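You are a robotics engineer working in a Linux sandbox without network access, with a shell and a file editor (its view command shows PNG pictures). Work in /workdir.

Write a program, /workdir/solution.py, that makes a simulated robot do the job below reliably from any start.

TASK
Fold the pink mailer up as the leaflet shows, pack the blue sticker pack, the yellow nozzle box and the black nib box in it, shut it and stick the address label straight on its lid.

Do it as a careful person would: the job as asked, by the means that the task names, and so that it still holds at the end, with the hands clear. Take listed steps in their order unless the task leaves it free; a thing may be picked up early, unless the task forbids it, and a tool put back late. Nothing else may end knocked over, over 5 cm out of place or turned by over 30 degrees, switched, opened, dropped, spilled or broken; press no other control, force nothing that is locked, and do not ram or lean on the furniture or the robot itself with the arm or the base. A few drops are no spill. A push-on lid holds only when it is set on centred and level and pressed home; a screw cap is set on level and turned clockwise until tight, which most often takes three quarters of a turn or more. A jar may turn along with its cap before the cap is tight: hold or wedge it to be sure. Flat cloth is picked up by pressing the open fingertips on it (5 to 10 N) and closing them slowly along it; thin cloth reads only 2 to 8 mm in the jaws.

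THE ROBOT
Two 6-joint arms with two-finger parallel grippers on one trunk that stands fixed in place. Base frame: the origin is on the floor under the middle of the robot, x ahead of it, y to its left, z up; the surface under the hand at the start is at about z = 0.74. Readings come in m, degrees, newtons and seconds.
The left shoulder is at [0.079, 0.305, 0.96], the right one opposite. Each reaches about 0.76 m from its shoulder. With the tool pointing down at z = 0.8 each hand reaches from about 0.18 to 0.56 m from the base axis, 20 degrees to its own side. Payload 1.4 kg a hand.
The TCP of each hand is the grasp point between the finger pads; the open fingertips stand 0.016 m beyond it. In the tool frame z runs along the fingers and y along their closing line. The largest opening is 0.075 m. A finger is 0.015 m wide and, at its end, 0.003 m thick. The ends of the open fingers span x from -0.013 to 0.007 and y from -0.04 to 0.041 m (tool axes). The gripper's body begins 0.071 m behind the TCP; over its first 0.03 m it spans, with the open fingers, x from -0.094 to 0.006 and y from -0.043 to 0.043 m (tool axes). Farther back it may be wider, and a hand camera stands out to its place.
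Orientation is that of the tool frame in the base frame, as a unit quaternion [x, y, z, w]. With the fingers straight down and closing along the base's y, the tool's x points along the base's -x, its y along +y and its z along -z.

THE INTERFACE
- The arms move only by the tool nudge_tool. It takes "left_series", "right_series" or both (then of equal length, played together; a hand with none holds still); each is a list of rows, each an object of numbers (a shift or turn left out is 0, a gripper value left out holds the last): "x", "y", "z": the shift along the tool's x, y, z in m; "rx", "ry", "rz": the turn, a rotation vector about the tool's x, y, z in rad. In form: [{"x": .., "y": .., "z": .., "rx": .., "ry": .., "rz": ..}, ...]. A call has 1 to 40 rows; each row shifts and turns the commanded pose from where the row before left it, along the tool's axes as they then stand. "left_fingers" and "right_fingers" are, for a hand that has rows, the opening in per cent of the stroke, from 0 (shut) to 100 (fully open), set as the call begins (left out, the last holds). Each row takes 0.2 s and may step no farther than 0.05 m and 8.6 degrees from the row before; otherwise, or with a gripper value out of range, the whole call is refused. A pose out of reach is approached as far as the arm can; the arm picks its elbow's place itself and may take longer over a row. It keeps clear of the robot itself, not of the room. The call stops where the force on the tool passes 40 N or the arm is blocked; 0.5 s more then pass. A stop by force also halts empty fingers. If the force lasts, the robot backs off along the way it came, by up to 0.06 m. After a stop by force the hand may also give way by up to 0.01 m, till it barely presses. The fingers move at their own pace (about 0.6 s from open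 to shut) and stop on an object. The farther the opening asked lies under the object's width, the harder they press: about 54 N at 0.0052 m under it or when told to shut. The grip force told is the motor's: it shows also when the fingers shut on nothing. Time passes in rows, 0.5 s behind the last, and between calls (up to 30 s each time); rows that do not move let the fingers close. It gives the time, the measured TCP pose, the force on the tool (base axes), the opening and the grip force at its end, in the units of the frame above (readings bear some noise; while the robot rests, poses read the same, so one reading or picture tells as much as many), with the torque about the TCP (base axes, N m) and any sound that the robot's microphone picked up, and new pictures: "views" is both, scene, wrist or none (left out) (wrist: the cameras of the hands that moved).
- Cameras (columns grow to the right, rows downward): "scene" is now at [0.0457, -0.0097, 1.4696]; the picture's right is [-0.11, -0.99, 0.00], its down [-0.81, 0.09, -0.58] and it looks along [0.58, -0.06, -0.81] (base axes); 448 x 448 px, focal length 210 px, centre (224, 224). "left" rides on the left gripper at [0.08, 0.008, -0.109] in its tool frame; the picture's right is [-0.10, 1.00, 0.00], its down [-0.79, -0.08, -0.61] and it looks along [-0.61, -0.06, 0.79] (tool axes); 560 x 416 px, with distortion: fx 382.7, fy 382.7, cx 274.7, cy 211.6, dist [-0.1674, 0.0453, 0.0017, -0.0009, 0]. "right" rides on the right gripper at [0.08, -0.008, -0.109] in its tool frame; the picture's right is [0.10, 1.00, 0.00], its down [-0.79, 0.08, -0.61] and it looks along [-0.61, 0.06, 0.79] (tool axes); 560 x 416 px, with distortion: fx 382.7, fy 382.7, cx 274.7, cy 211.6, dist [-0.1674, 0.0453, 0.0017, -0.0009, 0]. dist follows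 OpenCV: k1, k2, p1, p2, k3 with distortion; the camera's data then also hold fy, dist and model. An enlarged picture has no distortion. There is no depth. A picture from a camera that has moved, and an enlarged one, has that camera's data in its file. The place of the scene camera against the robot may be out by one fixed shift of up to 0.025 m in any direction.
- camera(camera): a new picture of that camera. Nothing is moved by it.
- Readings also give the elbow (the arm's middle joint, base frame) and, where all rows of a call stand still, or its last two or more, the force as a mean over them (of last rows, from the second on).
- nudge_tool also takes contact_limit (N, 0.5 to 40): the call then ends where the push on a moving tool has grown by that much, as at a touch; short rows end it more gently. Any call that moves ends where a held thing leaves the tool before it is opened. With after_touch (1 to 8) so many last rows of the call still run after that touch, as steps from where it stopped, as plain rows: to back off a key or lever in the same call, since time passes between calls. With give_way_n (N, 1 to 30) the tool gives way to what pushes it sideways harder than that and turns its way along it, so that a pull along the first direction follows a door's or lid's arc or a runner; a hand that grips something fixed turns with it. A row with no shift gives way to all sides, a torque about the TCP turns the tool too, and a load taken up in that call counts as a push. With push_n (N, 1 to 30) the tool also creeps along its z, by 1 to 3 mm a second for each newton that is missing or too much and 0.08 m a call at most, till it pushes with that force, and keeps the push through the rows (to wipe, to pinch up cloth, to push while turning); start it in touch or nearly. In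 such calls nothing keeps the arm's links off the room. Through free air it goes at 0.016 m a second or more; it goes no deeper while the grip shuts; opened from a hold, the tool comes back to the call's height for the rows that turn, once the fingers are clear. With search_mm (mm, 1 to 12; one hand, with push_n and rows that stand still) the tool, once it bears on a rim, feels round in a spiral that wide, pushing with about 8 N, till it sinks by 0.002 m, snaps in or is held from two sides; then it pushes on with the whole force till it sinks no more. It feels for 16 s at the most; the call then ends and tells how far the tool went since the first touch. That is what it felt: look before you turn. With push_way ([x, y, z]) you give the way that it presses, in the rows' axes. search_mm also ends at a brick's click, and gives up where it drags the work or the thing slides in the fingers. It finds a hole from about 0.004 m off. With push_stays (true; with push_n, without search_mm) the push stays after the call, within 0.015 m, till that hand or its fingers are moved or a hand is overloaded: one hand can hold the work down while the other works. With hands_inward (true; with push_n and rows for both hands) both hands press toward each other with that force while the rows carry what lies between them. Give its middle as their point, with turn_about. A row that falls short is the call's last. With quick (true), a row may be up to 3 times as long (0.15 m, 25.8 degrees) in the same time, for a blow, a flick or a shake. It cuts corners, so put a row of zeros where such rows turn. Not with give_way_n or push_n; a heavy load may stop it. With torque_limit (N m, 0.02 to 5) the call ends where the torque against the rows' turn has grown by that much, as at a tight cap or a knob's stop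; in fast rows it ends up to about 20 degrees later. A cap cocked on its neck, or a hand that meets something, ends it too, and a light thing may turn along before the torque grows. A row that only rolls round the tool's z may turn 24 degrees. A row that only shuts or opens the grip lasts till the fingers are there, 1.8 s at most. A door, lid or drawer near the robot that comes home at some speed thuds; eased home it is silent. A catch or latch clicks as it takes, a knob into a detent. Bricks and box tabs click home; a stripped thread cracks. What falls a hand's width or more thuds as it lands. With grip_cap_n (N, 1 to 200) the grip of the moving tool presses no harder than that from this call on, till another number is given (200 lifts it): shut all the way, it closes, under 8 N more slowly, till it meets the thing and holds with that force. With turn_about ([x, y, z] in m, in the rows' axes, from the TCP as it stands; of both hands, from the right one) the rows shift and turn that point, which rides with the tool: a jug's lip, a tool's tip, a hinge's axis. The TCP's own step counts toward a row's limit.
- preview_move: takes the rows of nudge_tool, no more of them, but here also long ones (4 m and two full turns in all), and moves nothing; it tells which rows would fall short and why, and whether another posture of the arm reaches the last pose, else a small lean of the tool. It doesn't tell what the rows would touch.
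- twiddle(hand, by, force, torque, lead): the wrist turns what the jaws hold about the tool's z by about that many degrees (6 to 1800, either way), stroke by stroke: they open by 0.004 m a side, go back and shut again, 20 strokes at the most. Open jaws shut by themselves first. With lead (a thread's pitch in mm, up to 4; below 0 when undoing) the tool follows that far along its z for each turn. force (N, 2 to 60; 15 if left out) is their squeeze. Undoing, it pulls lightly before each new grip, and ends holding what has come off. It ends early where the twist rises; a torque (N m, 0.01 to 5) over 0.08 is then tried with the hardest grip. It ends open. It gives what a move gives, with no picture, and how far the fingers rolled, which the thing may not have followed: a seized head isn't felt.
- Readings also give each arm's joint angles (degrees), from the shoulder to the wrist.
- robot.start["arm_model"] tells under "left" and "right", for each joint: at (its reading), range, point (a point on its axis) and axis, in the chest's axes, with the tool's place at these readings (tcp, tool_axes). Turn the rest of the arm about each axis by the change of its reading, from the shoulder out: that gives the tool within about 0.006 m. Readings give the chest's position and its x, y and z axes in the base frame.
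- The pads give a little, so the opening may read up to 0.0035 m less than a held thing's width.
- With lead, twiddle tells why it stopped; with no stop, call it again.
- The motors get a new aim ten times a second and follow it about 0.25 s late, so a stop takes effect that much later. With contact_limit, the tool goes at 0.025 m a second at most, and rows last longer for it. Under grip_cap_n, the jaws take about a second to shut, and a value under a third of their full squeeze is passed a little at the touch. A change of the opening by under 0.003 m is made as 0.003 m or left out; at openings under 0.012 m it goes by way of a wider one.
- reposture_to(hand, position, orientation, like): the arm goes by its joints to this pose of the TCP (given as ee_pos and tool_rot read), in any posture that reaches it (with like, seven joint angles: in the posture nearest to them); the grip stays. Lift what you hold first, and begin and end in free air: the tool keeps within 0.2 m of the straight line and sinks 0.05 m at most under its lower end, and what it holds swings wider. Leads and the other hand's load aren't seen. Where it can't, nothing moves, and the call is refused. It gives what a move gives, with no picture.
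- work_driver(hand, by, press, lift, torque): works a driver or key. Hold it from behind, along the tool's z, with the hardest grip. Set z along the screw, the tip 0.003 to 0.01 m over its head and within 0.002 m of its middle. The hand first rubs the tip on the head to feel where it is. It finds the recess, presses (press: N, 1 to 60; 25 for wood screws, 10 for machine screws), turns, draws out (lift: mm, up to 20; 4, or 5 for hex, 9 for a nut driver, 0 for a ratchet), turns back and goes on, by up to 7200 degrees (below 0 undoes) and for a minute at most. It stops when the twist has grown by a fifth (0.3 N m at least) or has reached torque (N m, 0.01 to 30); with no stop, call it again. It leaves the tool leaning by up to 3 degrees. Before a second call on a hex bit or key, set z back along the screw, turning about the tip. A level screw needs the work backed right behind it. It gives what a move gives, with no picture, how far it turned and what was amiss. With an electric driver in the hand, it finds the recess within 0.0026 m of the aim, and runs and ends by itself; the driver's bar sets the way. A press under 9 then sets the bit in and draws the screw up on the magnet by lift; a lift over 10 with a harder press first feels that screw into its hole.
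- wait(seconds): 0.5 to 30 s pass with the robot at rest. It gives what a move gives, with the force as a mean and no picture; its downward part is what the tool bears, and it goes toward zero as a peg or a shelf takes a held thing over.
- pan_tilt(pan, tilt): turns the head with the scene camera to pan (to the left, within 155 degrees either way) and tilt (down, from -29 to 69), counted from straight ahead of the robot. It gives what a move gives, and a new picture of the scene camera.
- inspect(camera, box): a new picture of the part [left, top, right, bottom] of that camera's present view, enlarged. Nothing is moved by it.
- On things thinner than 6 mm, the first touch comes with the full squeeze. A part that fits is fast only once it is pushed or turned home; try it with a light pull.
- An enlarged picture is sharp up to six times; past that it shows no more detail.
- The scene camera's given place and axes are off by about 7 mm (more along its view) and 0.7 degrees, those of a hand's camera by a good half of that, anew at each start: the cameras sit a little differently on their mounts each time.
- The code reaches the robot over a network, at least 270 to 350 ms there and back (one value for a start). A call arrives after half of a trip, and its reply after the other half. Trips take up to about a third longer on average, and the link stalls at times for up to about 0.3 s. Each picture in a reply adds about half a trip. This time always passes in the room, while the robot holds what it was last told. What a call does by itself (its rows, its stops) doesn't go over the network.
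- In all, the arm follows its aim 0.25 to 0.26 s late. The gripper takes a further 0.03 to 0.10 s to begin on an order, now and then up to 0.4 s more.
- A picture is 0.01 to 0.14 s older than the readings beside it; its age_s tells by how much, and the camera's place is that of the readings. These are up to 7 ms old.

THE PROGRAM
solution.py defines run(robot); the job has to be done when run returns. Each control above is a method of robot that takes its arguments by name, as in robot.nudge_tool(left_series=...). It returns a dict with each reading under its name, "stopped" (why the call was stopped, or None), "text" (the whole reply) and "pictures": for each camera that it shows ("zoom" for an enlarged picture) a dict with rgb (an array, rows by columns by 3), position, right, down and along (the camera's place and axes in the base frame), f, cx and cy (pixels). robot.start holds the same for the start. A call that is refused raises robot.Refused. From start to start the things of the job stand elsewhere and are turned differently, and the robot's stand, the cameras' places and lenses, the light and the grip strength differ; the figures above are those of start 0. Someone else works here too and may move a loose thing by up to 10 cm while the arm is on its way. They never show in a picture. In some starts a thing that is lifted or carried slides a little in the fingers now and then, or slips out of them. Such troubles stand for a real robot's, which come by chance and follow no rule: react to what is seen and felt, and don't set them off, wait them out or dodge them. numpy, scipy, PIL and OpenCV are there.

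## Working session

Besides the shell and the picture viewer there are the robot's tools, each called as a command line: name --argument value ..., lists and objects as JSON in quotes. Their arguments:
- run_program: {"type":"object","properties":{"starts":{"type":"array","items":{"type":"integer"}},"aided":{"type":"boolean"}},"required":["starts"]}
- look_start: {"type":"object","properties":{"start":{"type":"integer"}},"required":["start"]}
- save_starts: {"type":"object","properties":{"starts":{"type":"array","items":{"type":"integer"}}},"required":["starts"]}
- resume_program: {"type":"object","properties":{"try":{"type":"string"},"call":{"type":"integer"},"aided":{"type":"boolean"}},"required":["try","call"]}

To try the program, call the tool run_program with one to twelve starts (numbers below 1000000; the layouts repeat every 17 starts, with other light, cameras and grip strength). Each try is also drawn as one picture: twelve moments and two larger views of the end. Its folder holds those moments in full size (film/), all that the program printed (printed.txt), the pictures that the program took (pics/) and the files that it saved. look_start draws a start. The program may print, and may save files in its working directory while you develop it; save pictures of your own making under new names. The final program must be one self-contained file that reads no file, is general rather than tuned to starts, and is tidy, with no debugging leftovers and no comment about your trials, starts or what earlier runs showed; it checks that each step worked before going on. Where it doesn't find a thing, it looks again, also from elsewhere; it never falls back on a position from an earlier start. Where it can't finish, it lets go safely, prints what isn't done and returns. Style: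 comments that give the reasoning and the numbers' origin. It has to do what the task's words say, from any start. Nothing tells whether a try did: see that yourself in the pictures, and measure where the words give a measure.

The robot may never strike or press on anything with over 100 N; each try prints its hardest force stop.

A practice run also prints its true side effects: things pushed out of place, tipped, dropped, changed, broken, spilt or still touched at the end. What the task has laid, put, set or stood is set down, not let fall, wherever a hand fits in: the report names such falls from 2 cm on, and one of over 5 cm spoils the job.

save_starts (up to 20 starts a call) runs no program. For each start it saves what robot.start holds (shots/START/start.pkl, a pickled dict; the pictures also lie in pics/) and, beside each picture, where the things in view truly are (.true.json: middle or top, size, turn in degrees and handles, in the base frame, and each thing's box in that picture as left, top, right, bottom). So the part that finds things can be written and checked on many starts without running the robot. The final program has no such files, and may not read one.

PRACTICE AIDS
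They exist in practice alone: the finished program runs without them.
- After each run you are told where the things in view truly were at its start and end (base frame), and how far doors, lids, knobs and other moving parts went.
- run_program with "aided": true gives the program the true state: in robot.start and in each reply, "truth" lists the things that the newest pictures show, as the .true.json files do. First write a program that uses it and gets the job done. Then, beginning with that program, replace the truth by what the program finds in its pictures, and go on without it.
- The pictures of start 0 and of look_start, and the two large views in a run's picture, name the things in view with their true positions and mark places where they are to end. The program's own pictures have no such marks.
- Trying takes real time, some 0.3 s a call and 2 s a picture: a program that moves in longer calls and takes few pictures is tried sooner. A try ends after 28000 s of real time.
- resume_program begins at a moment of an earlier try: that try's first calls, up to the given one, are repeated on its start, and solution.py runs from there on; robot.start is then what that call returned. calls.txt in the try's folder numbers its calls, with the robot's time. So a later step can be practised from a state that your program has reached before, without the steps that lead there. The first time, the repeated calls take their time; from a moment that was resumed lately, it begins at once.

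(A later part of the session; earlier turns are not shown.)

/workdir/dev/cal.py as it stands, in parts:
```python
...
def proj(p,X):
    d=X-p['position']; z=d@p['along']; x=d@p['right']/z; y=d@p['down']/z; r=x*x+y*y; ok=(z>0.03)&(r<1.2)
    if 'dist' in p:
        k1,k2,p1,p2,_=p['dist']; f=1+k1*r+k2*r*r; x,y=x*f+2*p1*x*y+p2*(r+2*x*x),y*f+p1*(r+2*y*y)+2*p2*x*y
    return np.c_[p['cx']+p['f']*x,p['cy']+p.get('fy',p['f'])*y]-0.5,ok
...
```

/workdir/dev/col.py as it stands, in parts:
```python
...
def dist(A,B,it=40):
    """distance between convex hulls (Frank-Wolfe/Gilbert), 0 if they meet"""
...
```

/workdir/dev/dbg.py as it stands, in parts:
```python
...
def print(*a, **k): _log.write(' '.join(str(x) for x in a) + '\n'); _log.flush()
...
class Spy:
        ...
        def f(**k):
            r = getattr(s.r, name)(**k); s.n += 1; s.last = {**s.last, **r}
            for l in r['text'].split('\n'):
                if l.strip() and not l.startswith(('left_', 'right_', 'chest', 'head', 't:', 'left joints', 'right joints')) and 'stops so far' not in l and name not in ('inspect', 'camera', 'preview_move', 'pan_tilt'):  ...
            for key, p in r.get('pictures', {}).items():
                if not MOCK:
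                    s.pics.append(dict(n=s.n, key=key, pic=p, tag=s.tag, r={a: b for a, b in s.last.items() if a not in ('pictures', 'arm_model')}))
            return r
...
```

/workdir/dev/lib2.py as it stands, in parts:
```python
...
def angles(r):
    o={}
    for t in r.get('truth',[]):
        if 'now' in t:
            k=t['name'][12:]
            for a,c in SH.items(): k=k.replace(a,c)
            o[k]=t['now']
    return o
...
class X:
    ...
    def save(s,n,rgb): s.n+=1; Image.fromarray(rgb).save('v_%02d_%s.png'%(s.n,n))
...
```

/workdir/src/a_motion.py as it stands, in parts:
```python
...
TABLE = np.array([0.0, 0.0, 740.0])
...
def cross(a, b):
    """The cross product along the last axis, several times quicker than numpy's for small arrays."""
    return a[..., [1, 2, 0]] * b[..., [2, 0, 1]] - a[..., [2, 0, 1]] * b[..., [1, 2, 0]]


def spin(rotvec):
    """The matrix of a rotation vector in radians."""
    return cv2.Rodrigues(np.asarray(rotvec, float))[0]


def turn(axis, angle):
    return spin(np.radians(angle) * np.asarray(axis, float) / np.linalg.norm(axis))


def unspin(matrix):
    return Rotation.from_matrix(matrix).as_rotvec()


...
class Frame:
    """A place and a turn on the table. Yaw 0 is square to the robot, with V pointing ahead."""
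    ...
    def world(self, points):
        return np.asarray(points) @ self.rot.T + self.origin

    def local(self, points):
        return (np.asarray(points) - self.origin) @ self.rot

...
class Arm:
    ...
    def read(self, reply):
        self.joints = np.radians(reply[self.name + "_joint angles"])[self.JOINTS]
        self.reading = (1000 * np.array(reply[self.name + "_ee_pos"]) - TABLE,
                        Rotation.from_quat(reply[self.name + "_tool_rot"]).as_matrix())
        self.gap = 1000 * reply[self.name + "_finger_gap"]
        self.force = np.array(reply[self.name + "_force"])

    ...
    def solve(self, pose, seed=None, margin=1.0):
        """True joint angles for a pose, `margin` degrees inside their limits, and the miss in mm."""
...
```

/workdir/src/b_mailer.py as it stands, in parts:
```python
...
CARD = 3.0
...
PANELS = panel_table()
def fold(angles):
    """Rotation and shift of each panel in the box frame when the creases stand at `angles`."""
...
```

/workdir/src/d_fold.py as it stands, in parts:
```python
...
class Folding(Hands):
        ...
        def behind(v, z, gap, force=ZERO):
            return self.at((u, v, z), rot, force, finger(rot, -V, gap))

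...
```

View /workdir/pics/t.png

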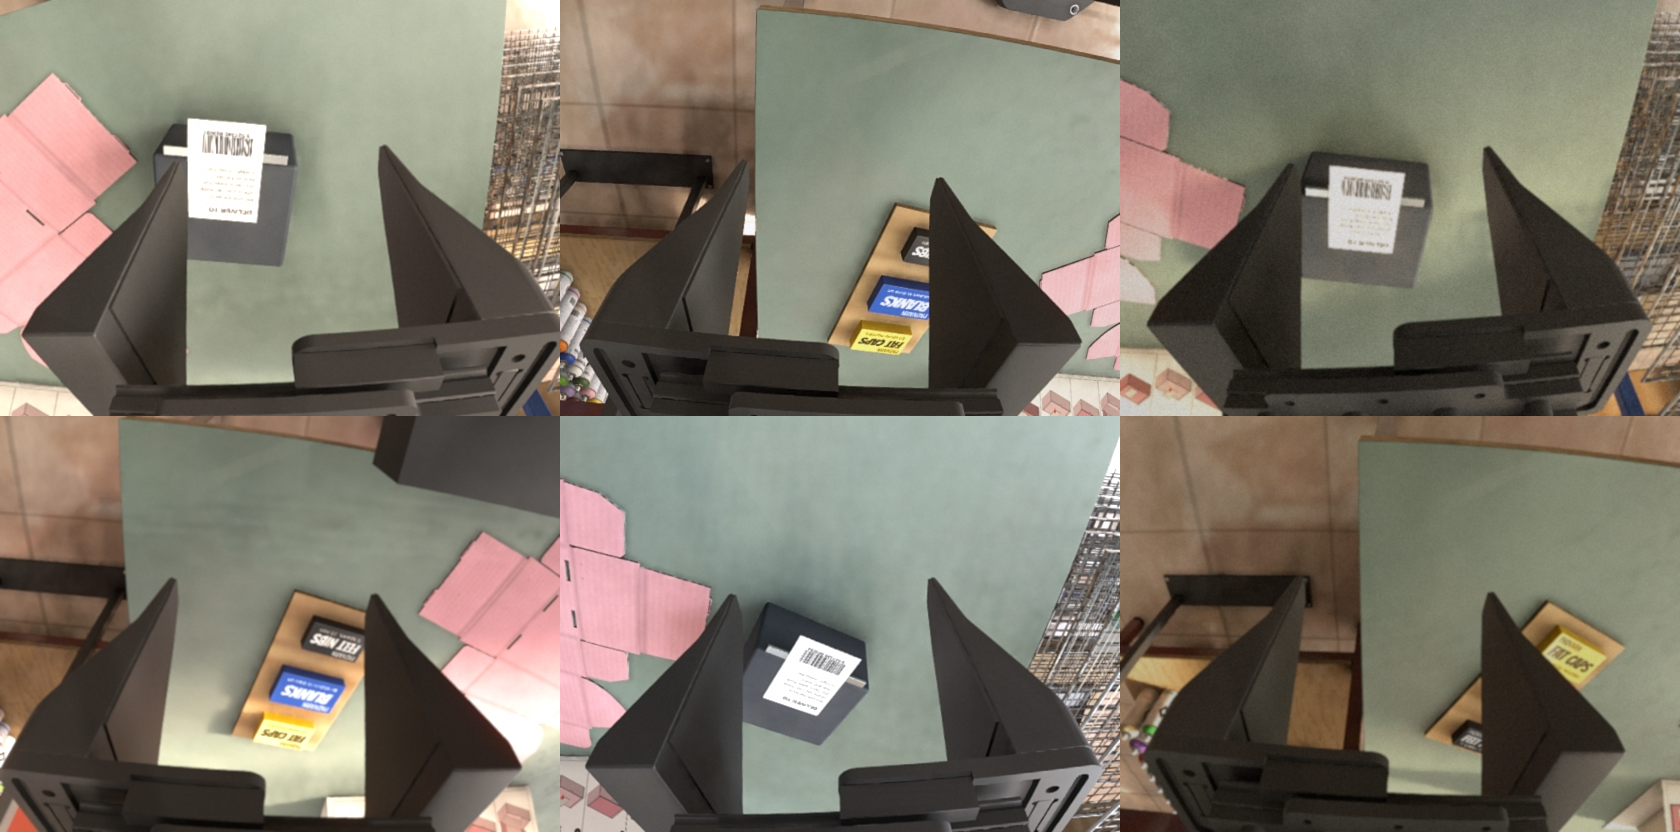

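```bash
cd /workdir; python3 - <<'E'
import json,pickle,numpy as np,glob
t=json.load(open('shots/9/pics/000_scene.true.json')); print(type(t),list(t)[:5])
k=list(t)[0]
for x in (t[k] if isinstance(t[k],list) else [t])[:30]: print(str(x)[:200])
for r in sorted(glob.glob('runs/*/keep.pkl')):
    keep,st=pickle.load(open(r,'rb')); print(r,len(keep),end='; ')
keep,st=pickle.load(open('runs/026_start9/keep.pkl','rb')); print({k:v for k,v in keep[-1]['pic'].items() if k!='rgb'},keep[-1]['pic']['rgb'].shape, {k:v for k,v in st['pictures'].get('scene',{}).items() if k!='rgb'})
E
python3 - <<'E'
from PIL import Image
W=Image.new('RGB',(1600,800))
for i,(n,h) in enumerate([(9,'left'),(3,'right'),(12,'left'),(0,'left')]):
    im=Image.open(f'/workdir/shots/{n}/pics/000_{h}.png')
    for j,c in enumerate([(180,170),(378,170)]):
        W.paste(im.crop((c[0]-40,c[1]-35,c[0]+40,c[1]+45)).resize((400,400),Image.NEAREST),(400*i,400*j))
W.resize((1200,600)).save('/workdir/pics/t.png')
E
```

```text
<class 'dict'> ['time_s', 'things']
{'time_s': 0.0, 'things': [{'name': 'pink mailer', 'centre': [0.432, -0.023, 0.741], 'size': [0.206, 0.128, 0.003], 'yaw': -64.0, 'tilt': 0, 'foot_top_z': [0.74, 0.743], 'box': [187, 191, 256, 243]}, Traceback (most recent call last):
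  File "<stdin>", line 6, in <module>
ValueError: too many values to unpack (expected 2)
```

View /workdir/pics/t.png

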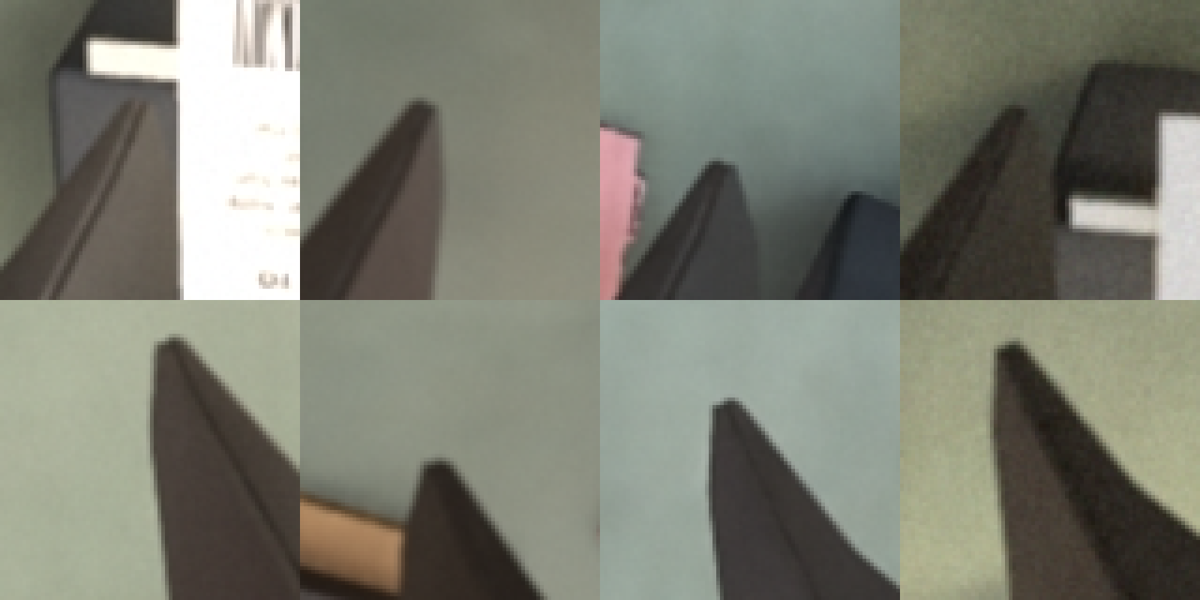

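```bash
cd /workdir; cat > dev/tips.py <<'E'
import sys,pickle,numpy as np,cv2
sys.path.insert(0,'dev')
from cal import proj
from scipy.spatial.transform import Rotation as Rot
np.set_printoptions(precision=1,suppress=True,linewidth=200)
out={}
for n in range(17):
    s=pickle.load(open(f'shots/{n}/start.pkl','rb'))
    for h in('left','right'):
        p=s['pictures'][h]; R=Rot.from_quat(s[h+'_tool_rot']).as_matrix(); c=np.array(s[h+'_ee_pos']); g=p['rgb'].astype('f4').sum(2); row=[]
        for y in(-1,1):
            uv,_=proj(p,c+np.array([[.006,y*.039,.016],[-.002,y*.0385,.004]])@R.T)
            x0,y0=(uv[0]-[24,20]).astype(int); w=cv2.resize(cv2.GaussianBlur(g,(0,0),.7)[y0:y0+56,x0:x0+48],None,fx=4,fy=4,interpolation=cv2.INTER_CUBIC)
            m=w<(np.percentile(w,10)+np.median(w[:40]))/2
            nn,lab,st,_=cv2.connectedComponentsWithStats(m.astype('u1')); k=1+st[1:,4].argmax(); top=st[k,1]
            xs=np.nonzero(lab[top+10]==k)[0]; a=np.array([x0+(xs.mean()+.5)/4-.5,y0+top/4-.5])
            row+=[*(a-uv[0]),len(xs)/4]
        rel=R.T@(p['position']-c)*1000
        print(n,h[0],np.array(row),rel,round(p['f']),s[h+'_finger_gap']) if n<17 else 0
        out.setdefault(h,[]).append(row)
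for h,v in out.items():
    v=np.array(v); ok=(abs(v[:,2]-7)<2.5)&(abs(v[:,5]-7)<2.5); print(h,ok.sum(),v[ok].mean(0),v[ok].std(0))
E
python3 dev/tips.py; for r in runs/*/keep.pkl; do ls -la $r | awk '{printf "%s %d; ", $9, $5/1e6}'; done
```

```text
0 l [ 20.2 -20.9   6.2  -7.1  -9.3   8.5] [  79.8    8.  -109.3] 383 0.075
0 r [-20.8  -3.7   8.2   1.8   5.5   8.8] [  80.6   -8.2 -109.6] 383 0.075
1 l [-3.3 -1.6  9.2 -8.3  0.6  8.5] [  79.4    7.6 -109.5] 383 0.075
1 r [-7.6 -7.8  9.5  8.6 -6.9  9.2] [  80.4   -8.1 -109.6] 383 0.075
2 l [-7.8  4.7 12.  -3.8  3.7  8.5] [  79.7    8.1 -109.7] 383 0.075
2 r [-13.   -6.5  23.8   7.9   0.9  10.2] [  80.4   -8.2 -109.6] 383 0.075
3 l [8.  3.2 8.5 5.5 2.3 8.5] [  80.5    8.2 -109.5] 383 0.0751
3 r [-2.   6.4  8.5 -1.2  4.7  9. ] [  79.9   -8.1 -109.4] 383 0.0751
4 l [-1.5 -5.7  9.2 -2.5 -6.2  9. ] [  80.4    7.9 -109.7] 383 0.075
4 r [ 9.2 -7.8  7.8 11.9 -6.6  9. ] [  79.7   -7.6 -109.5] 383 0.075
5 l [-22.  -21.5   6.5   2.8  11.5   8.5] [  80.1    7.4 -109.2] 383 0.075
5 r [-18.2  -9.1  14.   12.7   3.8   9.8] [  80.2   -7.3 -109.6] 383 0.075
6 l [ 2.1 -6.   9.  12.2 -9.   8.2] [  79.9    7.3 -109.3] 383 0.075
6 r [ 5.5 -9.5  8.   0.7 -8.4  9. ] [  80.4   -7.5 -109.5] 383 0.075
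7 l [ 14.8 -21.4  16.5  -7.   12.1   8.5] [  80.9    7.8 -109.3] 383 0.075
7 r [8.2 2.3 8.8 7.8 2.6 9. ] [  79.6   -7.5 -109.5] 383 0.075
8 l [10.8  6.3  9.  13.7  5.4  8.5] [  79.4    7.5 -109.4] 383 0.075
8 r [-19.7  -7.8  11.2   4.8  -3.1   9.2] [  80.3   -7.8 -109.4] 383 0.075
9 l [-18.3 -21.1   3.2  10.6 -14.7   9. ] [  81.6    8.4 -108.9] 383 0.075
9 r [-22.   -0.1   5.8   4.5   5.9   9. ] [  79.6   -7.5 -109.4] 383 0.075
10 l [ -2.    5.1   9.2   0.6 -13.    3.2] [  80.2    8.3 -109.5] 383 0.075
10 r [ 18.6 -13.5   9.2   8.7  -8.3   9.2] [  79.9   -8.3 -109.8] 383 0.075
11 l [ 7.3 -1.5  8.8 11.4  0.1  9.2] [  80.4    8.1 -109.2] 383 0.075
11 r [-0.9  4.1  8.8 -3.2  3.5  9. ] [  79.9   -8.4 -109.5] 383 0.075
12 l [-2.1  4.8  9.5 -3.5  5.8  8.5] [  80.     7.7 -109.7] 383 0.075
12 r [  0.5 -20.7  14.  -14.1  -9.3  19.2] [  80.2   -7.8 -109.3] 383 0.075
13 l [-13.3 -20.4  18.8  -1.8  -3.9   8.8] [  80.     8.1 -109.4] 383 0.0751
13 r [ -9.7   2.1   9.2 -12.    2.2   9. ] [  80.2   -8.3 -109.5] 383 0.0751
14 l [-2.3 -1.8  8.2 -9.3 -1.3  8.2] [  80.3    7.4 -109.5] 383 0.0749
14 r [-4.4  0.4 42.  -3.8  2.7  8.5] [  79.9   -7.5 -109. ] 383 0.0749
15 l [-3.9 -2.   8.2 -3.6 -1.9  8.8] [  79.7    7.6 -109.5] 383 0.075
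15 r [ -2.5 -15.5   9.5  16.8 -13.9   9.8] [  80.3   -7.8 -109.9] 383 0.075
16 l [ 16.5 -17.1  12.8  -4.3   3.6   8.5] [  80.5    7.4 -109.4] 383 0.0752
16 r [-1.6  3.   9.2  2.6  2.8  9. ] [  80.1   -7.6 -109.6] 383 0.0752
left 10 [ 1.5 -5.1  8.3  1.5 -0.8  8.6] [10.7  8.7  1.   8.4  6.1  0.3]
right 10 [-1.5 -1.7  8.3  2.2  0.4  9. ] [12.3  6.3  1.   6.5  5.5  0.1]
runs/004_start5/keep.pkl 13; runs/019_start24/keep.pkl 23; runs/019_start41/keep.pkl 23; runs/019_start7/keep.pkl 5; runs/021_start24/keep.pkl 2; runs/021_start7/keep.pkl 2; runs/023_start143/keep.pkl 5; runs/025_start9/keep.pkl 2; runs/026_start9/keep.pkl 0; 
```

```bash
cd /workdir; python3 - <<'E'
import pickle,numpy as np
for r in('026_start9','025_start9','019_start24'):
    keep,st=pickle.load(open(f'runs/{r}/keep.pkl','rb')); k=keep[-1]; print(r,len(keep),list(k),{a:b for a,b in k['pic'].items() if a!='rgb'},k['pic']['rgb'].shape)
print({k:v for k,v in st['pictures'].get('scene',{}).items() if k!='rgb'})
print([ (k.get('h'),k.get('key')) for k in keep])
import json
for t in json.load(open('shots/9/pics/000_scene.true.json'))['things']: print(str(t)[:260])
E
cat dev/lay.py | head -30
```

```text
026_start9 1 ['n', 'key', 'pic', 'tag', 'r'] {'position': array([ 0.0332, -0.0051,  1.4578]), 'right': array([-0.0638, -0.998 ,  0.    ]), 'down': array([-0.8819,  0.0564, -0.4681]), 'along': array([ 0.4671, -0.0299, -0.8837]), 'f': 758.1, 'cx': 173.3, 'cy': 248.5, 'age_s': 0.043} (448, 448, 3)
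import pickle,json,numpy as np,cv2
tiles=[]
for s in range(17):
    st=pickle.load(open(f'shots/{s}/start.pkl','rb')); p=st['pictures']['scene']
    T=json.load(open(f'shots/{s}/pics/000_scene.true.json'))['things']
    k=300.;H=270;Wd=420
    X,Y=np.meshgrid(0.95-np.arange(H)/k,0.65-np.arange(Wd)/k,indexing='ij')
    d=np.stack([X,Y,0*X+.74],-1)-p['position']; z=d@p['along']
    im=cv2.remap(p['rgb'],(p['cx']+p['f']*(d@p['right'])/z).astype('f4'),(p['cy']+p['f']*(d@p['down'])/z).astype('f4'),cv2.INTER_CUBIC)
    px=lambda x,y:(int((0.65-y)*k),int((0.95-x)*k))
    for t in T:
        if t['name'] in('label feeder','order goods board','pink mailer'):
            r=cv2.boxPoints(((t['centre'][0],t['centre'][1]),(t['size'][0],t['size'][1]),t['yaw']))
            cv2.polylines(im,[np.array([px(*q) for q in r])],True,(255,255,0),1)
            if t['name']=='pink mailer': print(s,t['centre'][:2],t['yaw'],end=' ')
            else: print(t['name'][:5],t['centre'][:2],t['yaw'],end=' ')
    print()
    c=(0.37,0.0)
    out=[(100,-135),(160,-135),(160,-65),(252,-60),(252,60),(160,65),(155,232),(90,260),(88,325)]
    out=out+[(-u,v) for u,v in out[::-1]]
    cv2.polylines(im,[np.array([px(c[0]+v/1000,c[1]-u/1000) for u,v in out])],True,(0,255,255),1)
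    cv2.putText(im,str(s),(3,18),0,0.7,(255,255,255),2); tiles.append(im)
tiles+=[tiles[0]*0]*3
cv2.imwrite('pics/a.png',np.vstack([np.hstack(tiles[i*4:i*4+4]) for i in range(5)])[:,:,::-1])Traceback (most recent call last):
  File "<stdin>", line 3, in <module>
IndexError: list index out of range
```

```bash
cd /workdir; cat > src/c_eyes.py <<'E'


class View:
    """A picture and the camera that took it. `rot` holds the picture's right, down and along."""

    def __init__(self, picture):
        self.lens = [picture["f"], picture.get("fy", picture["f"])], [picture["cx"] - 0.5, picture["cy"] - 0.5]
        self.dist = picture.get("dist", np.zeros(5))
        self.place = 1000 * np.array(picture["position"]) - TABLE
        self.rot = spin(unspin(np.column_stack([picture[key] for key in ("right", "down", "along")])))
        self.rgb = cv2.GaussianBlur(picture["rgb"].astype(np.float32), (0, 0), 0.8)
        red, green, blue = self.rgb.transpose(2, 0, 1)
        self.light = red + green + blue + 30
        # About 0.12 on the card, 0 on grey and -0.08 on the green table, whatever the light.
        self.pink = (red + blue - 2 * green) / self.light

    def shift_by(self, motion, pivot):
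        """Correct the camera's place by a shift and a rotation vector about `pivot`."""
        rot = spin(motion[3:])
        self.place, self.rot = pivot + rot @ (self.place - pivot) + motion[:3], rot @ self.rot

    def project(self, points):
        """Pixels of world points, and whether they lie in the picture."""
        seen = (points - self.place) @ self.rot
        depth = np.maximum(seen[..., 2], 1.0)
        x, y = seen[..., 0] / depth, seen[..., 1] / depth
        k1, k2, p1, p2 = self.dist[:4]
        square = np.minimum(x * x + y * y, 2.0)
        radial = 1 + k1 * square + k2 * square * square
        pixels = np.stack([x * radial + 2 * p1 * x * y + p2 * (square + 2 * x * x),
                           y * radial + 2 * p2 * x * y + p1 * (square + 2 * y * y)], -1) * self.lens[0] + self.lens[1]
        return pixels, (depth > 20) & (pixels > 4).all(-1) & (pixels < np.array(self.light.shape[::-1]) - 5).all(-1)

    @staticmethod
    def sample(image, pixels):
        return map_coordinates(image, [pixels[..., 1], pixels[..., 0]], order=1, mode="nearest")

    def plan(self, image, height, corner, size, scale):
        """`image` drawn on the level plane at `height`; rows run along x, columns along y, from `corner`."""
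        x, y = np.meshgrid(*(c + np.arange(0, s, scale) for c, s in zip(corner, size)), indexing="ij")
        pixels, seen = self.project(np.stack([x, y, np.full(x.shape, height)], -1))
        pixels = np.where(seen[..., None], pixels, -9).astype(np.float32)
        return cv2.remap(image, pixels, None, cv2.INTER_LINEAR)


def edge_table(step=5.0):
    """Points along each panel's outline: panel, place, outward normal and the crease it lies on."""
    table = []
    for key, (_, _, _, outline) in PANELS.items():
        creases = {k: p[1:3] for k, p in PANELS.items() if p[0] and key in (k, p[0])}
        for a, b in zip(outline, np.roll(outline, -1, 0)):
            length = np.linalg.norm(b - a)
            on = [k for k, (point, axis) in creases.items()
                  if max(np.linalg.norm(cross(p - point, axis)) for p in (a, b)) < 2]
            for t in np.arange(step / 2, length - 2, step):
                point = a + (b - a) * t / length
                if not (key == "front" and abs(point[0]) < 13):     # the thumb notch
                    table.append((key, point, cross((b - a) / length, Z), on[0] if on else None))
    return table


EDGES = edge_table()


def lineage(key):
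    """The creases between the floor and a panel."""
    return [key] + lineage(PANELS[key][0]) if PANELS[key][0] else []


class Mailer:
    """The mailer as it stands: its frame and the angles of its creases."""

    def __init__(self, box, angles):
        self.box, self.angles = box, dict(angles)
        self.placed = {key: (box.rot @ rot, box.world(shift)) for key, (rot, shift) in fold(angles).items()}

    def hits(self, eye, points):
        """For the ray from `eye` through each point: how far away it first meets the card, in mm."""
        rays = (points - eye) / np.linalg.norm(points - eye, axis=-1, keepdims=True)
        nearest = np.full(len(points), np.inf)
        for key, (rot, shift) in self.placed.items():
            start, ways, outline = (eye - shift) @ rot, rays @ rot, PANELS[key][3]
            reach = (CARD * (start[2] > 0) - start[2]) / np.where(abs(ways[:, 2]) < 1e-6, 1e-6, ways[:, 2])
            spots = start + reach[:, None] * ways
            inside = (cross(np.roll(outline, -1, 0) - outline, spots[:, None] - outline)[..., 2] >= 0).all(1)
            nearest = np.where(inside & (reach > 0), np.minimum(nearest, reach), nearest)
        return nearest

    def edges(self, view):
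        """The edges that `view` sees: panels, places, pixels, outward normals, whether card lies behind."""
        keys, points, outward = [], [], []
        for key, point, normal, crease in EDGES:
            if crease is None or abs(self.angles.get(crease, 0)) > 30:
                rot, shift = self.placed[key]
                facing = (view.place - shift) @ rot[:, 2] > 0
                keys.append(key)
                points.append(rot @ (point + CARD * facing * Z) + shift)
                outward.append((rot @ normal, rot @ cross(Z, normal)))
        points, outward = np.array(points), np.array(outward)
        pixels, seen = view.project(points)
        across, along = (view.project(points + outward[:, i])[0] - pixels for i in (0, 1))
        normals = along[:, ::-1] * [1, -1] / (np.linalg.norm(along, axis=1, keepdims=True) + 1e-9)
        slant = (across * normals).sum(1)
        normals *= np.sign(slant)[:, None]
        distance = np.linalg.norm(points - view.place, axis=1)
        # A panel seen nearly edge-on shows its cut edge instead of a face.
        seen &= abs(slant) > 0.2 * view.lens[0][0] / distance
        seen &= self.hits(view.place, points - 2 * outward[:, 0]) > distance - 8
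        backed = np.isfinite(self.hits(view.place, points + 6 * outward[:, 0]))
        return [k for k, s in zip(keys, seen) if s], points[seen], pixels[seen], normals[seen], backed[seen]


def edge_offsets(view, pixels, normals, backed, reach):
    """How many pixels outside the expected edge the card ends, and where such an edge was found."""
    steps = np.arange(-reach - 5, reach + 5.1, 0.5)
    line = pixels[:, None] + normals[:, None] * steps[:, None]
    pink, light, red = (view.sample(image, line) for image in (view.pink, view.light, view.rgb[..., 0]))

    def at(profile, shift):
        return profile[:, 10 + 2 * shift:len(steps) - 10 + 2 * shift]
    drop = (at(red, -1) - at(red, 1)) / (at(red, -3) + 20)
    # The hands are grey and dark: their outline in front of the card is no edge of the card.
    open_table = (at(pink, 5) < -0.015) | ((at(pink, 5) < 0.03) & (at(light, 5) > 0.6 * at(light, -3)))
    strength = (at(pink, -3) > 0.05) * np.where(backed[:, None], abs(drop) * (at(pink, 3) > 0.05), drop * open_table)
    best = (strength * (1 - 0.5 * abs(at(steps[None], 0)) / reach)).argmax(1).clip(1, strength.shape[1] - 2)
    before, peak, after = (strength[np.arange(len(best)), best + i] for i in (-1, 0, 1))
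    fine = (0.25 * (after - before) / np.maximum(2 * peak - before - after, 1e-3)).clip(-0.5, 0.5)
    return steps[best + 10] + fine, peak > 0.05


def fit_mailer(mailer, views, slack, box_slack=0.0, creases=None, reach=(8, 5, 3, 2, 2), backed_too=True):
    """Fit the mailer's edges to those in `views`, searching `reach` mm to either side in each round.

    The slacks say how far the cameras (mm, rad), the box (mm) and the `creases` (degrees) may be off.
    Returns the fitted mailer, the last round's information matrix and the share of edges found.
    """
    creases = creases or {}
    names = list(creases)
    prior = np.r_[box_slack, box_slack, box_slack / 150, np.radians(list(creases.values())),
                  np.tile(np.repeat(slack, 3), len(views))] + 1e-6
    total, first = np.zeros(len(prior)), 3 + len(names)
    for radius in reach:
        rows, offsets, owners, expected = [], [], [], []
        for i, view in enumerate(views):
            keys, points, pixels, normals, backed = mailer.edges(view)
            if not keys:
                continue
            grad = np.column_stack([((view.project(points + e)[0] - pixels) * normals).sum(1) for e in np.eye(3)])
            scale = np.linalg.norm(grad, axis=1)
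            offset, found = edge_offsets(view, pixels, normals, backed, max(3.0, round(radius * np.median(scale))))
            found &= backed_too | ~backed
            row = np.zeros((len(keys), len(prior)))
            row[:, :2], row[:, 2] = grad[:, :2], cross(points - mailer.box.origin, grad)[:, 2]
            for j, name in enumerate(names):
                rot, shift = mailer.placed[name]
                moves = [name in lineage(key) for key in keys]
                row[:, 3 + j] = moves * (cross(points - rot @ PANELS[name][1] - shift, grad) @ rot @ PANELS[name][2])
            row[:, first + 6 * i:first + 6 * i + 6] = -np.c_[grad, cross(points - view.place, grad)]
            rows.append((row / scale[:, None])[found])
            offsets.append((offset / scale)[found])
            owners += [key for key, f in zip(keys, found) if f]
            expected += keys
        if len(owners) < 12:
            return mailer, np.diag(prior ** -2), {}
        rows, offsets, step = np.concatenate(rows), np.concatenate(offsets), np.zeros(len(prior))
        # Cauchy weights, tightened step by step; neighbouring points share their error of about 1 mm.
        for width in np.geomspace(radius, max(0.5, radius / 5), 6):
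            weights = 1 / (1 + ((offsets - rows @ step) / width) ** 2) / max(1.0, width) ** 2
            information = rows.T @ (weights[:, None] * rows) + np.diag(prior ** -2)
            step = np.linalg.solve(information, rows.T @ (weights * offsets) - total / prior ** 2)
        total += step
        turned = {name: mailer.angles.get(name, 0) + np.degrees(s) for name, s in zip(names, step[3:])}
        mailer = Mailer(Frame(*(mailer.box.origin[:2] + step[:2]), mailer.box.yaw + np.degrees(step[2])),
                        {**mailer.angles, **turned})
        for view, motion in zip(views, step[first:].reshape(-1, 6)):
            view.shift_by(motion, view.place)
    fitting = [key for key, close in zip(owners, abs(offsets - rows @ step) < 1.5) if close]
    return mailer, information, {key: (fitting.count(key), expected.count(key)) for key in set(expected)}


def match_outline(mailer, views, shift, swing):
    """Slide (by up to `shift` mm) and turn the mailer till pink lies inside its outline and none outside."""
    spread = max(4.0, shift / 5)
    grid = np.stack(np.meshgrid(*[np.arange(-shift, shift + 1, spread)] * 2, [0.0]), -1).reshape(-1, 1, 3)
    turns = np.arange(-swing, swing + 0.1, min(swing, spread / 2.5))
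    scores = np.zeros((len(turns), len(grid)))
    for view in views:
        _, points, _, normals, backed = mailer.edges(view)
        points, normals = points[~backed][::2] - mailer.box.origin, normals[~backed][::2]
        if len(points):
            margin = spread * view.lens[0][0] / np.linalg.norm(mailer.box.origin - view.place)
            colour = cv2.GaussianBlur(1.0 * (view.pink > 0.05) - (view.pink < -0.015), (0, 0), margin / 2)
            for i, angle in enumerate(turns):
                pixels, seen = view.project(points @ turn(Z, angle).T + mailer.box.origin + grid)
                inner, outer = (view.sample(colour, pixels + s * margin * normals) for s in (-1, 1))
                scores[i] += ((inner.clip(0) * (-outer).clip(0)) * seen).sum(1)
    i, j = np.unravel_index(scores.argmax(), scores.shape)
    return Mailer(Frame(*(mailer.box.origin + grid[j, 0])[:2], mailer.box.yaw + turns[i]), mailer.angles)


def find_blank(view):
    """The flat blank anywhere on the table, by laying its shape over a plan of the pink areas."""
    scale, corner = 5, (-150, -800)
    pink = view.plan(1.0 * (view.pink > 0.05) - (view.pink < -0.015), CARD, corner, (1300, 1600), scale)
    best = (0.0, None)
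    for yaw in range(-180, 180, 4):
        shape = np.zeros((141, 141), np.float32)
        for _, _, _, outline in PANELS.values():
            cv2.fillConvexPoly(shape, np.rint(Frame(0, 0, yaw).world(outline)[:, 1::-1] / scale + 70).astype(int), 1)
        shape = 2 * shape - cv2.dilate(shape, np.ones((9, 9)))
        score, (column, row) = cv2.minMaxLoc(cv2.matchTemplate(pink.astype(np.float32), shape, cv2.TM_CCORR))[1::2]
        if score > best[0]:
            best = score, Frame(corner[0] + scale * (row + 70), corner[1] + scale * (column + 70), yaw)
    # In full view the blank and the table around it score about 6000.
    return best[1] if best[0] > 2000 else None
E
cat > dev/t1.py <<'E'
import sys,pickle,json,time
exec(open('src/a_motion.py').read()+open('src/b_mailer.py').read()+open('src/c_eyes.py').read())
np.set_printoptions(precision=1,suppress=True,linewidth=200)
for n in range(17):
    s=pickle.load(open(f'shots/{n}/start.pkl','rb')); T=json.load(open(f'shots/{n}/pics/000_scene.true.json'))['things'][0]
    v=View(s['pictures']['scene']); t=time.time(); f=find_blank(v); t1=time.time()
    m,info,sh=fit_mailer(Mailer(f,{}),[v],(1e-3,1e-6),50,reach=(15,10,8,6),backed_too=False); t2=time.time()
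    tf=Frame(T['centre'][0]*1000,T['centre'][1]*1000,T['yaw']+90)
    print(n,(f.origin-tf.origin)[:2],f.yaw-tf.yaw,'|',(m.box.origin-tf.origin)[:2],round(m.box.yaw-tf.yaw,1),np.sum(list(sh.values()),0),f'{t1-t:.1f} {t2-t1:.1f}',end=' ')
    for h in('left','right'):
        v=View(s['pictures'][h]); print(np.percentile(v.pink[v.pink>.04],[30,80]).round(2)*100 if (v.pink>.04).any() else '',round(np.median(v.pink[v.pink<-.01])*100),end=' ')
    print()
E
python3 dev/t1.py
```

```text
0 [-22. -16.] -2.0 | [-19.6 -16.6] -0.9 [149 455] 0.1 0.1 [ 9. 11.] -6 [10. 11.] -6 
1 [ -3. -11.] 0.0 | [ -4.2 -11.5] -0.1 [106 455] 0.1 0.1 [9. 9.] -6 [10. 11.] -6 
2 [ 24. -17.] 1.0 | [ 22.6 -17.1] -0.0 [137 455] 0.1 0.1 [11. 11.] -6 [12. 13.] -5 
3 [18.  8.] -1.0 | [17.   8.3] 0.5 [120 455] 0.1 0.1 [10. 12.] -6 [ 8. 13.] -5 
4 [10.  2.] 0.0 | [10.6  2.3] 0.6 [173 455] 0.1 0.1 [12. 12.] -5 [ 6. 14.] -4 
5 [-11.   2.] 1.0 | [-12.    0.7] 0.3 [223 455] 0.1 0.1 [ 6. 10.] -5 [ 5. 12.] -5 Traceback (most recent call last):
  File "/workdir/dev/t1.py", line 7, in <module>
    m,info,sh=fit_mailer(Mailer(f,{}),[v],(1e-3,1e-6),50,reach=(15,10,8,6),backed_too=False); t2=time.time()
                         ~~~~~~^^^^^^
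  File "<string>", line 392, in __init__
AttributeError: 'NoneType' object has no attribute 'rot'
```

```bash
cd /workdir; python3 - <<'E'
import pickle,json
exec(open('src/a_motion.py').read()+open('src/b_mailer.py').read()+open('src/c_eyes.py').read().replace("return best[1] if best[0] > 2000 else None","return best"))
tiles=[]
for n in range(17):
    s=pickle.load(open(f'shots/{n}/start.pkl','rb')); T=json.load(open(f'shots/{n}/pics/000_scene.true.json'))['things'][0]
    v=View(s['pictures']['scene']); sc,f=find_blank(v); tf=Frame(T['centre'][0]*1000,T['centre'][1]*1000,T['yaw']+90)
    print(n,round(sc),(f.origin-tf.origin)[:2].round(),f.yaw-tf.yaw,end='; ')
    if n in(1,6,8,13):
        tiles.append(np.vstack([s['pictures']['scene']['rgb'],np.dstack([(v.pink>.05)*255,(v.pink<-.015)*255,v.pink*0]).astype('u1')]))
cv2.imwrite('pics/t.png',np.hstack(tiles)[...,::-1])
E
```

```text
0 7047 [-22. -16.] -2.0; 1 6245 [ -3. -11.] 0.0; 2 5272 [ 24. -17.] 1.0; 3 6224 [18.  8.] -1.0; 4 4332 [10.  2.] 0.0; 5 7442 [-11.   2.] 1.0; 6 1923 [-7.  8.] -2.0; 7 7272 [-8.  9.] -1.0; 8 5182 [-29. -10.] 2.0; 9 7551 [13.  3.] -2.0; 10 5532 [ 8. -6.] 0.0; 11 5846 [ 7. 10.] -1.0; 12 7490 [-13. -21.] 2.0; 13 5868 [ 11. -10.] 0.0; 14 7465 [-15.  -4.] -1.0; 15 7539 [-13.  -6.] -1.0; 16 7338 [-6. -3.] 2.0; 
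```

View /workdir/pics/t.png

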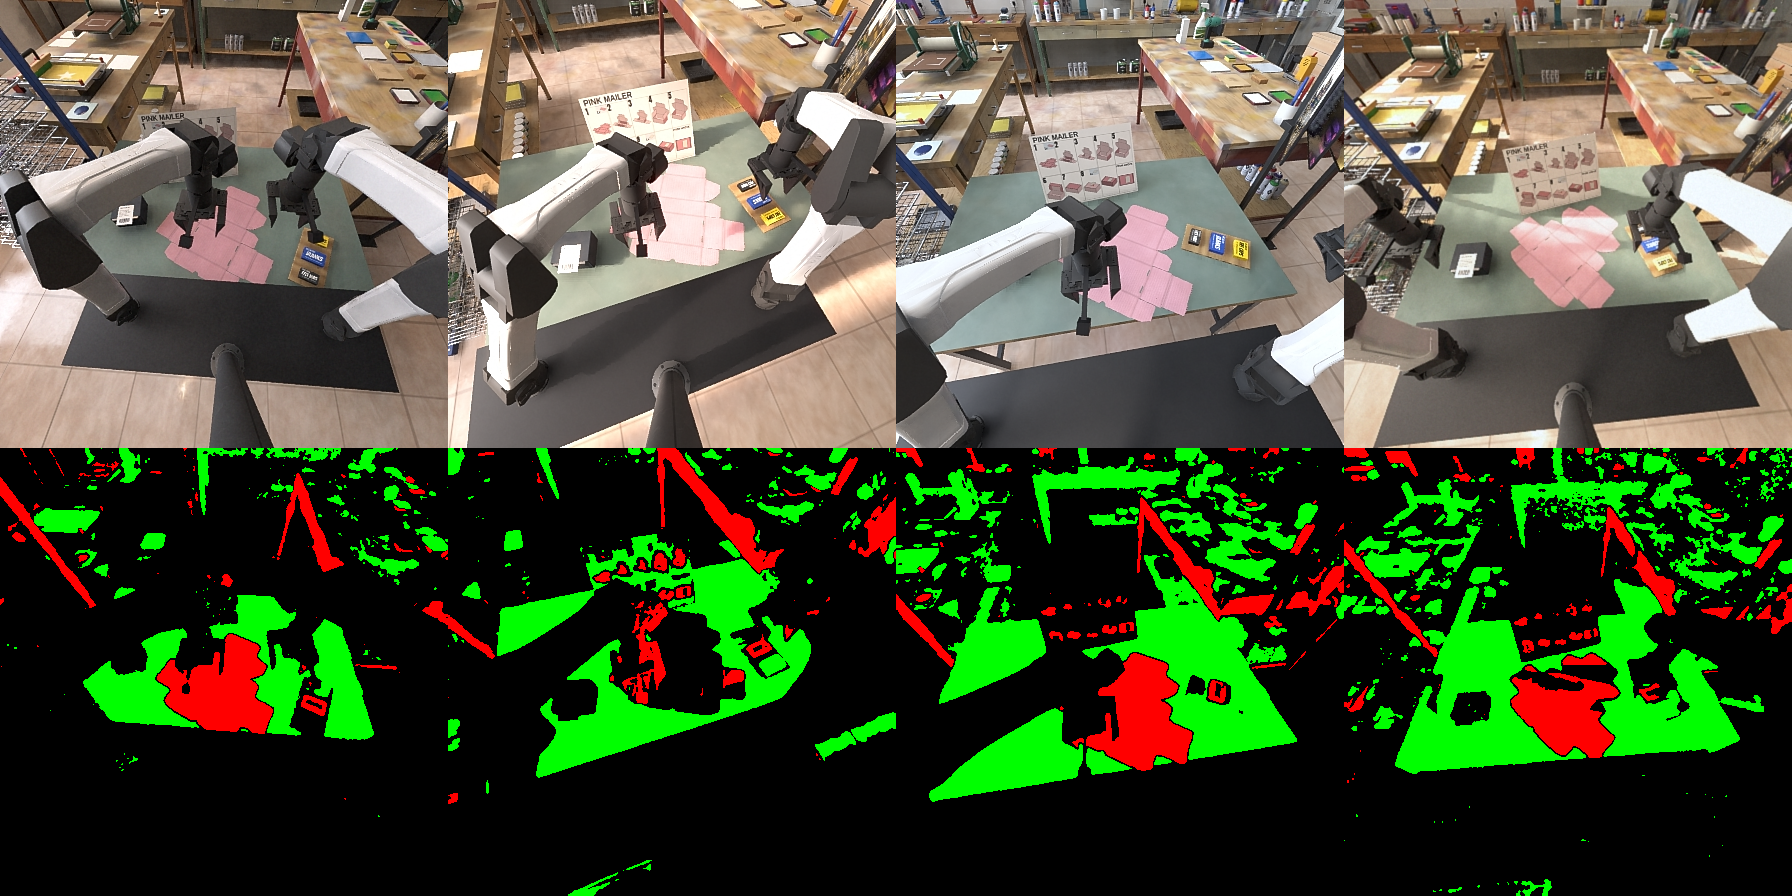

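```bash
cd /workdir; python3 - <<'E'
import pickle,json
exec(open('src/a_motion.py').read()+open('src/b_mailer.py').read()+open('src/c_eyes.py').read())
im=lambda n,h:pickle.load(open(f'shots/{n}/start.pkl','rb'))['pictures'][h]['rgb']
a=im(6,'scene'); print('6 card',a[185,235],a[230,240],a[245,250],'table',a[280,150],a[150,280],a[265,250],'floor',a[420,400],'arm',a[200,100],'leaflet',a[100,230])
a=im(13,'scene'); print('13 card',a[228,210],a[218,235],a[222,200],a[250,220],'table',a[290,150],a[215,180],'arm',a[200,400])
a=im(3,'right'); print('3 card',a[275,520],a[300,535],a[160,480],'table',a[320,300],a[330,220],a[100,300])
for n in range(17):
  o=[]
  for h in('scene','left','right'):
    v=View(pickle.load(open(f'shots/{n}/start.pkl','rb'))['pictures'][h]); m=(v.pink>.07)&(v.rgb[...,0]>150); t=v.pink<-.03
    o+=[np.median(v.rgb[m],0).astype(int) if m.sum()>500 else '-',np.median(v.rgb[t],0).astype(int)]
  print(n,*o)
E
```

```text
6 card [255 230 226] [254 233 231] [255 223 220] table [193 197 174] [180 183 159] [225 205 190] floor [187 161 139] arm [255 255 250] leaflet [213 169 154]
13 card [239 200 198] [252 235 234] [157 159 138] [236 173 172] table [119 126 114] [143 141 119] arm [239 247 253]
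3 card [255 235 228] [255 255 255] [228 156 160] table [208 190 122] [230 230 194] [129 135 119]
0 [200 140 136] [127 131 109] [189 133 128] [122 127 108] [244 172 166] [145 152 128]
1 [191 137 142] [104 111  98] [215 178 196] [120 148 143] [224 172 183] [131 148 138]
2 [193 140 146] [104 113 102] [198 142 142] [106 115 102] [209 144 148] [115 120 109]
3 [190 123 115] [118 117  97] [173 124 130] [109 118 105] [230 159 162] [131 135 120]
4 [207 146 148] [121 125 110] [213 148 148] [120 124 108] - [169 177 161]
5 [253 185 180] [160 162 138] [252 185 181] [161 165 143] - [163 163 140]
6 [196 107  85] [173 170 143] [248 184 185] [189 197 173] [231 161 165] [167 168 146]
7 [221 156 157] [130 134 117] [248 188 190] [160 170 154] [235 177 178] [141 149 133]
8 [227 177 195] [131 146 139] [253 191 202] [155 167 157] [248 199 207] [166 175 161]
9 [252 168 156] [151 144 117] [254 186 181] [161 168 145] [236 186 187] [148 154 136]
10 [202 149 154] [116 126 110] [215 161 166] [121 137 125] [204 153 159] [116 129 117]
11 [208 148 146] [118 122 103] [233 164 162] [128 136 118] [208 152 150] [116 127 108]
12 [224 161 167] [128 135 121] [238 178 187] [152 165 156] [243 192 203] [150 159 148]
13 [221 157 156] [148 152 129] [246 176 170] [154 154 132] [229 165 162] [188 189 158]
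14 [224 152 141] [137 136 110] [232 167 159] [144 153 128] - [126 130 108]
15 [227 160 148] [121 120  96] [180 125 124] [143 148 123] [225 164 157] [123 127 105]
16 [232 173 177] [136 147 131] [238 177 178] [140 148 132] [216 169 174] [131 140 129]
```

```bash
cd /workdir; python3 - <<'E'
s=open('src/c_eyes.py').read()
s=s.replace('''        red, green, blue = self.rgb.transpose(2, 0, 1)
        self.light = red + green + blue + 30
        # About 0.12 on the card, 0 on grey and -0.08 on the green table, whatever the light.
        self.pink = (red + blue - 2 * green) / self.light
''','''        self.light = self.rgb.sum(2) + 30
        # The cameras squeeze highlights, which bleaches sunlit card; the logarithm undoes that.
        red, green, blue = -np.log(1 - self.rgb.transpose(2, 0, 1) / 262)
        self.pink = (red + blue - 2 * green) / (red + green + blue + 0.2)
''').replace('> 0.05) - (view.pink < -0.015)','> PINK) - (view.pink < GREEN)').replace('< -0.015','< GREEN').replace('(at(pink, 5) < 0.03)','(at(pink, 5) < PINK / 2)').replace('(at(pink, -3) > 0.05)','(at(pink, -3) > PINK)').replace('(at(pink, 3) > 0.05)','(at(pink, 3) > PINK)')
s=s.replace('''

class View:''','''

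# Pinkness is about 0.2 on the card, 0 on anything grey and -0.09 on the green table.
PINK, GREEN = 0.08, -0.03


class View:''',1)
open('src/c_eyes.py','w').write(s)
E
cat > dev/t2.py <<'E'
import sys,pickle,json,time
exec(open('src/a_motion.py').read()+open('src/b_mailer.py').read()+open('src/c_eyes.py').read())
np.set_printoptions(precision=1,suppress=True,linewidth=200)
keep,st=pickle.load(open('runs/019_start24/keep.pkl','rb'))
for k in keep[:24:2]:
    T=[t for t in k['r']['truth'] if t['name']=='pink mailer']
    if not T: continue
    T=T[0]; tf=Frame(T['centre'][0]*1000,T['centre'][1]*1000,T['yaw']+90)
    v=View(k['pic']); p0,r0=v.place,v.rot; t=time.time()
    m=match_outline(Mailer(Frame(*(tf.origin[:2]+[20,-15]),tf.yaw+3),{}),[v],50,8); t1=time.time()
    m2,info,sh=fit_mailer(m,[v],(15,.06),0,reach=(14,10,6,3,2,2),backed_too=False); t2=time.time()
    print(k['h'],(m.box.origin-tf.origin)[:2],m.box.yaw-tf.yaw,'cam',tf.world(m.box.local(v.place))-p0,np.degrees(unspin(tf.rot@m.box.rot.T@v.rot@r0.T)),np.sum(list(sh.values()),0),np.sqrt(np.diag(np.linalg.inv(info)))[3:6],f'{t1-t:.1f} {t2-t1:.1f}')
E
python3 dev/t2.py; python3 dev/t1.py | cut -c1-100
```

```text
left [-10.  15.] 3.0 cam [ 1.5 -0.9 -9.3] [-0.4 -2.8 -4.4] [158 312] [0.5 1.1 0.6] 0.0 0.1
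left [10.  5.] 7.0 cam [  1.3  -2.4 -10. ] [ 0.1 -4.2 -4. ] [165 328] [0.4 0.6 0.8] 0.0 0.1
left [-30.  15.] 3.0 cam [ 7.4 -6.8  5.3] [-1.3 -5.4 -4.2] [128 201] [0.5 1.3 1.2] 0.0 0.1
left [ 0. 25.] 3.0 cam [ -2.2 -19.5   4.2] [ 1.2 -2.8 -3.7] [122 233] [1.  1.3 1.8] 0.0 0.1
left [-30.   5.] 7.0 cam [  0.9  -6.4 -11.6] [-0.3 -5.5 -2.8] [128 271] [2.  1.6 2.1] 0.0 0.1
left [ 0. 15.] 3.0 cam [ 2.6 -0.4 -3.7] [-0.1 -1.7 -4.6] [ 64 151] [0.7 1.5 1.9] 0.0 0.1
left [-10.   5.] 3.0 cam [ 4.8  2.4 -2.9] [ 0.2 -2.1 -4.4] [ 65 151] [0.7 1.5 1.9] 0.0 0.1
left [-10.  15.] 3.0 cam [ 4.8 -0.5 -3. ] [-0.7 -2.6 -4.4] [ 66 153] [0.7 1.4 1.8] 0.0 0.1
right [-20.   5.] 3.0 cam [-5.3  1.2 -0.9] [-0.4 -3.   0.2] [ 73 296] [1.  1.  1.4] 0.0 0.1
right [-20.  -5.] 3.0 cam [-8.2  4.9  2.3] [-0.6 -2.7 -0.1] [152 205] [0.5 1.6 1.2] 0.0 0.1
right [-10. -15.] -1.0 cam [ 1.  10.6 13.7] [-1.5 -2.5  1. ] [ 75 220] [4.5 4.  7.5] 0.0 0.1
right [-30.   5.] -5.0 cam [-5.2  0.2  0.9] [-1.  -3.1 -0.2] [137 279] [0.7 1.3 0.7] 0.0 0.1
0 [-22. -16.] -2.0 | [-19.9 -16.7] -1.0 [158 455] 0.2 0.1 [11. 19.] -8 [25. 35.] -10 
1 [ -3. -11.] 0.0 | [ -4.2 -11.4] -0.1 [104 455] 0.1 0.1 [18. 19.] -9 [22. 24.] -9 
2 [ 24. -17.] 1.0 | [ 22.7 -17.2] -0.0 [127 455] 0.1 0.1 [19. 21.] -8 [22. 25.] -6 
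3 [18.  8.] -1.0 | [17.1  8.2] 0.5 [114 455] 0.1 0.1 [18. 21.] -7 [ 6. 27.] -7 
4 [10.  2.] 0.0 | [10.6  2.1] 0.7 [157 455] 0.2 0.1 [ 6. 24.] -7 [5. 7.] -8 
5 [-11.   2.] 1.0 | [-12.    0.7] 0.3 [221 455] 0.2 0.1 [21. 33.] -8 [5. 8.] -7 
6 [-12.   3.] 2.0 | [-9.   4.2] -0.1 [175 455] 0.1 0.1 [ 8. 19.] -10 [ 9. 16.] -7 
7 [-8.  9.] -1.0 | [-10.1   8.8] 0.3 [178 455] 0.1 0.1 [20. 30.] -9 [18. 25.] -8 
8 [-29. -10.] 2.0 | [-22.8  -8. ] 0.5 [161 455] 0.1 0.1 [29. 36.] -7 [5. 8.] -7 
9 [13.  3.] -2.0 | [15.4  2.4] -0.9 [107 455] 0.1 0.1 [29. 36.] -9 [ 5. 18.] -8 
10 [ 8. -6.] 0.0 | [ 7.8 -6.2] -0.4 [187 455] 0.1 0.1 [20. 22.] -8 [19. 20.] -8 
11 [ 7. 10.] -1.0 | [6.9 8.8] -0.4 [182 455] 0.1 0.1 [26. 31.] -8 [19. 21.] -9 
12 [-13. -21.] 2.0 | [ -9.8 -21.3] 1.1 [123 455] 0.1 0.1 [24. 31.] -8 [ 5. 15.] -7 
13 [ 11. -10.] 0.0 | [ 10.  -10.8] 0.2 [235 455] 0.1 0.1 [ 9. 31.] -7 [11. 25.] -8 
14 [-15.  -4.] -1.0 | [-16.3  -3.3] -1.0 [239 455] 0.1 0.1 [22. 28.] -11 [ 5. 13.] -8 
15 [-13.  -6.] -1.0 | [-15.   -8.4] -0.7 [240 455] 0.1 0.1 [18. 23.] -9 [ 5. 21.] -8 
16 [-6. -3.] 2.0 | [-5.5  1.9] 0.2 [253 455] 0.1 0.1 [21. 27.] -8 [ 6. 19.] -7 
```

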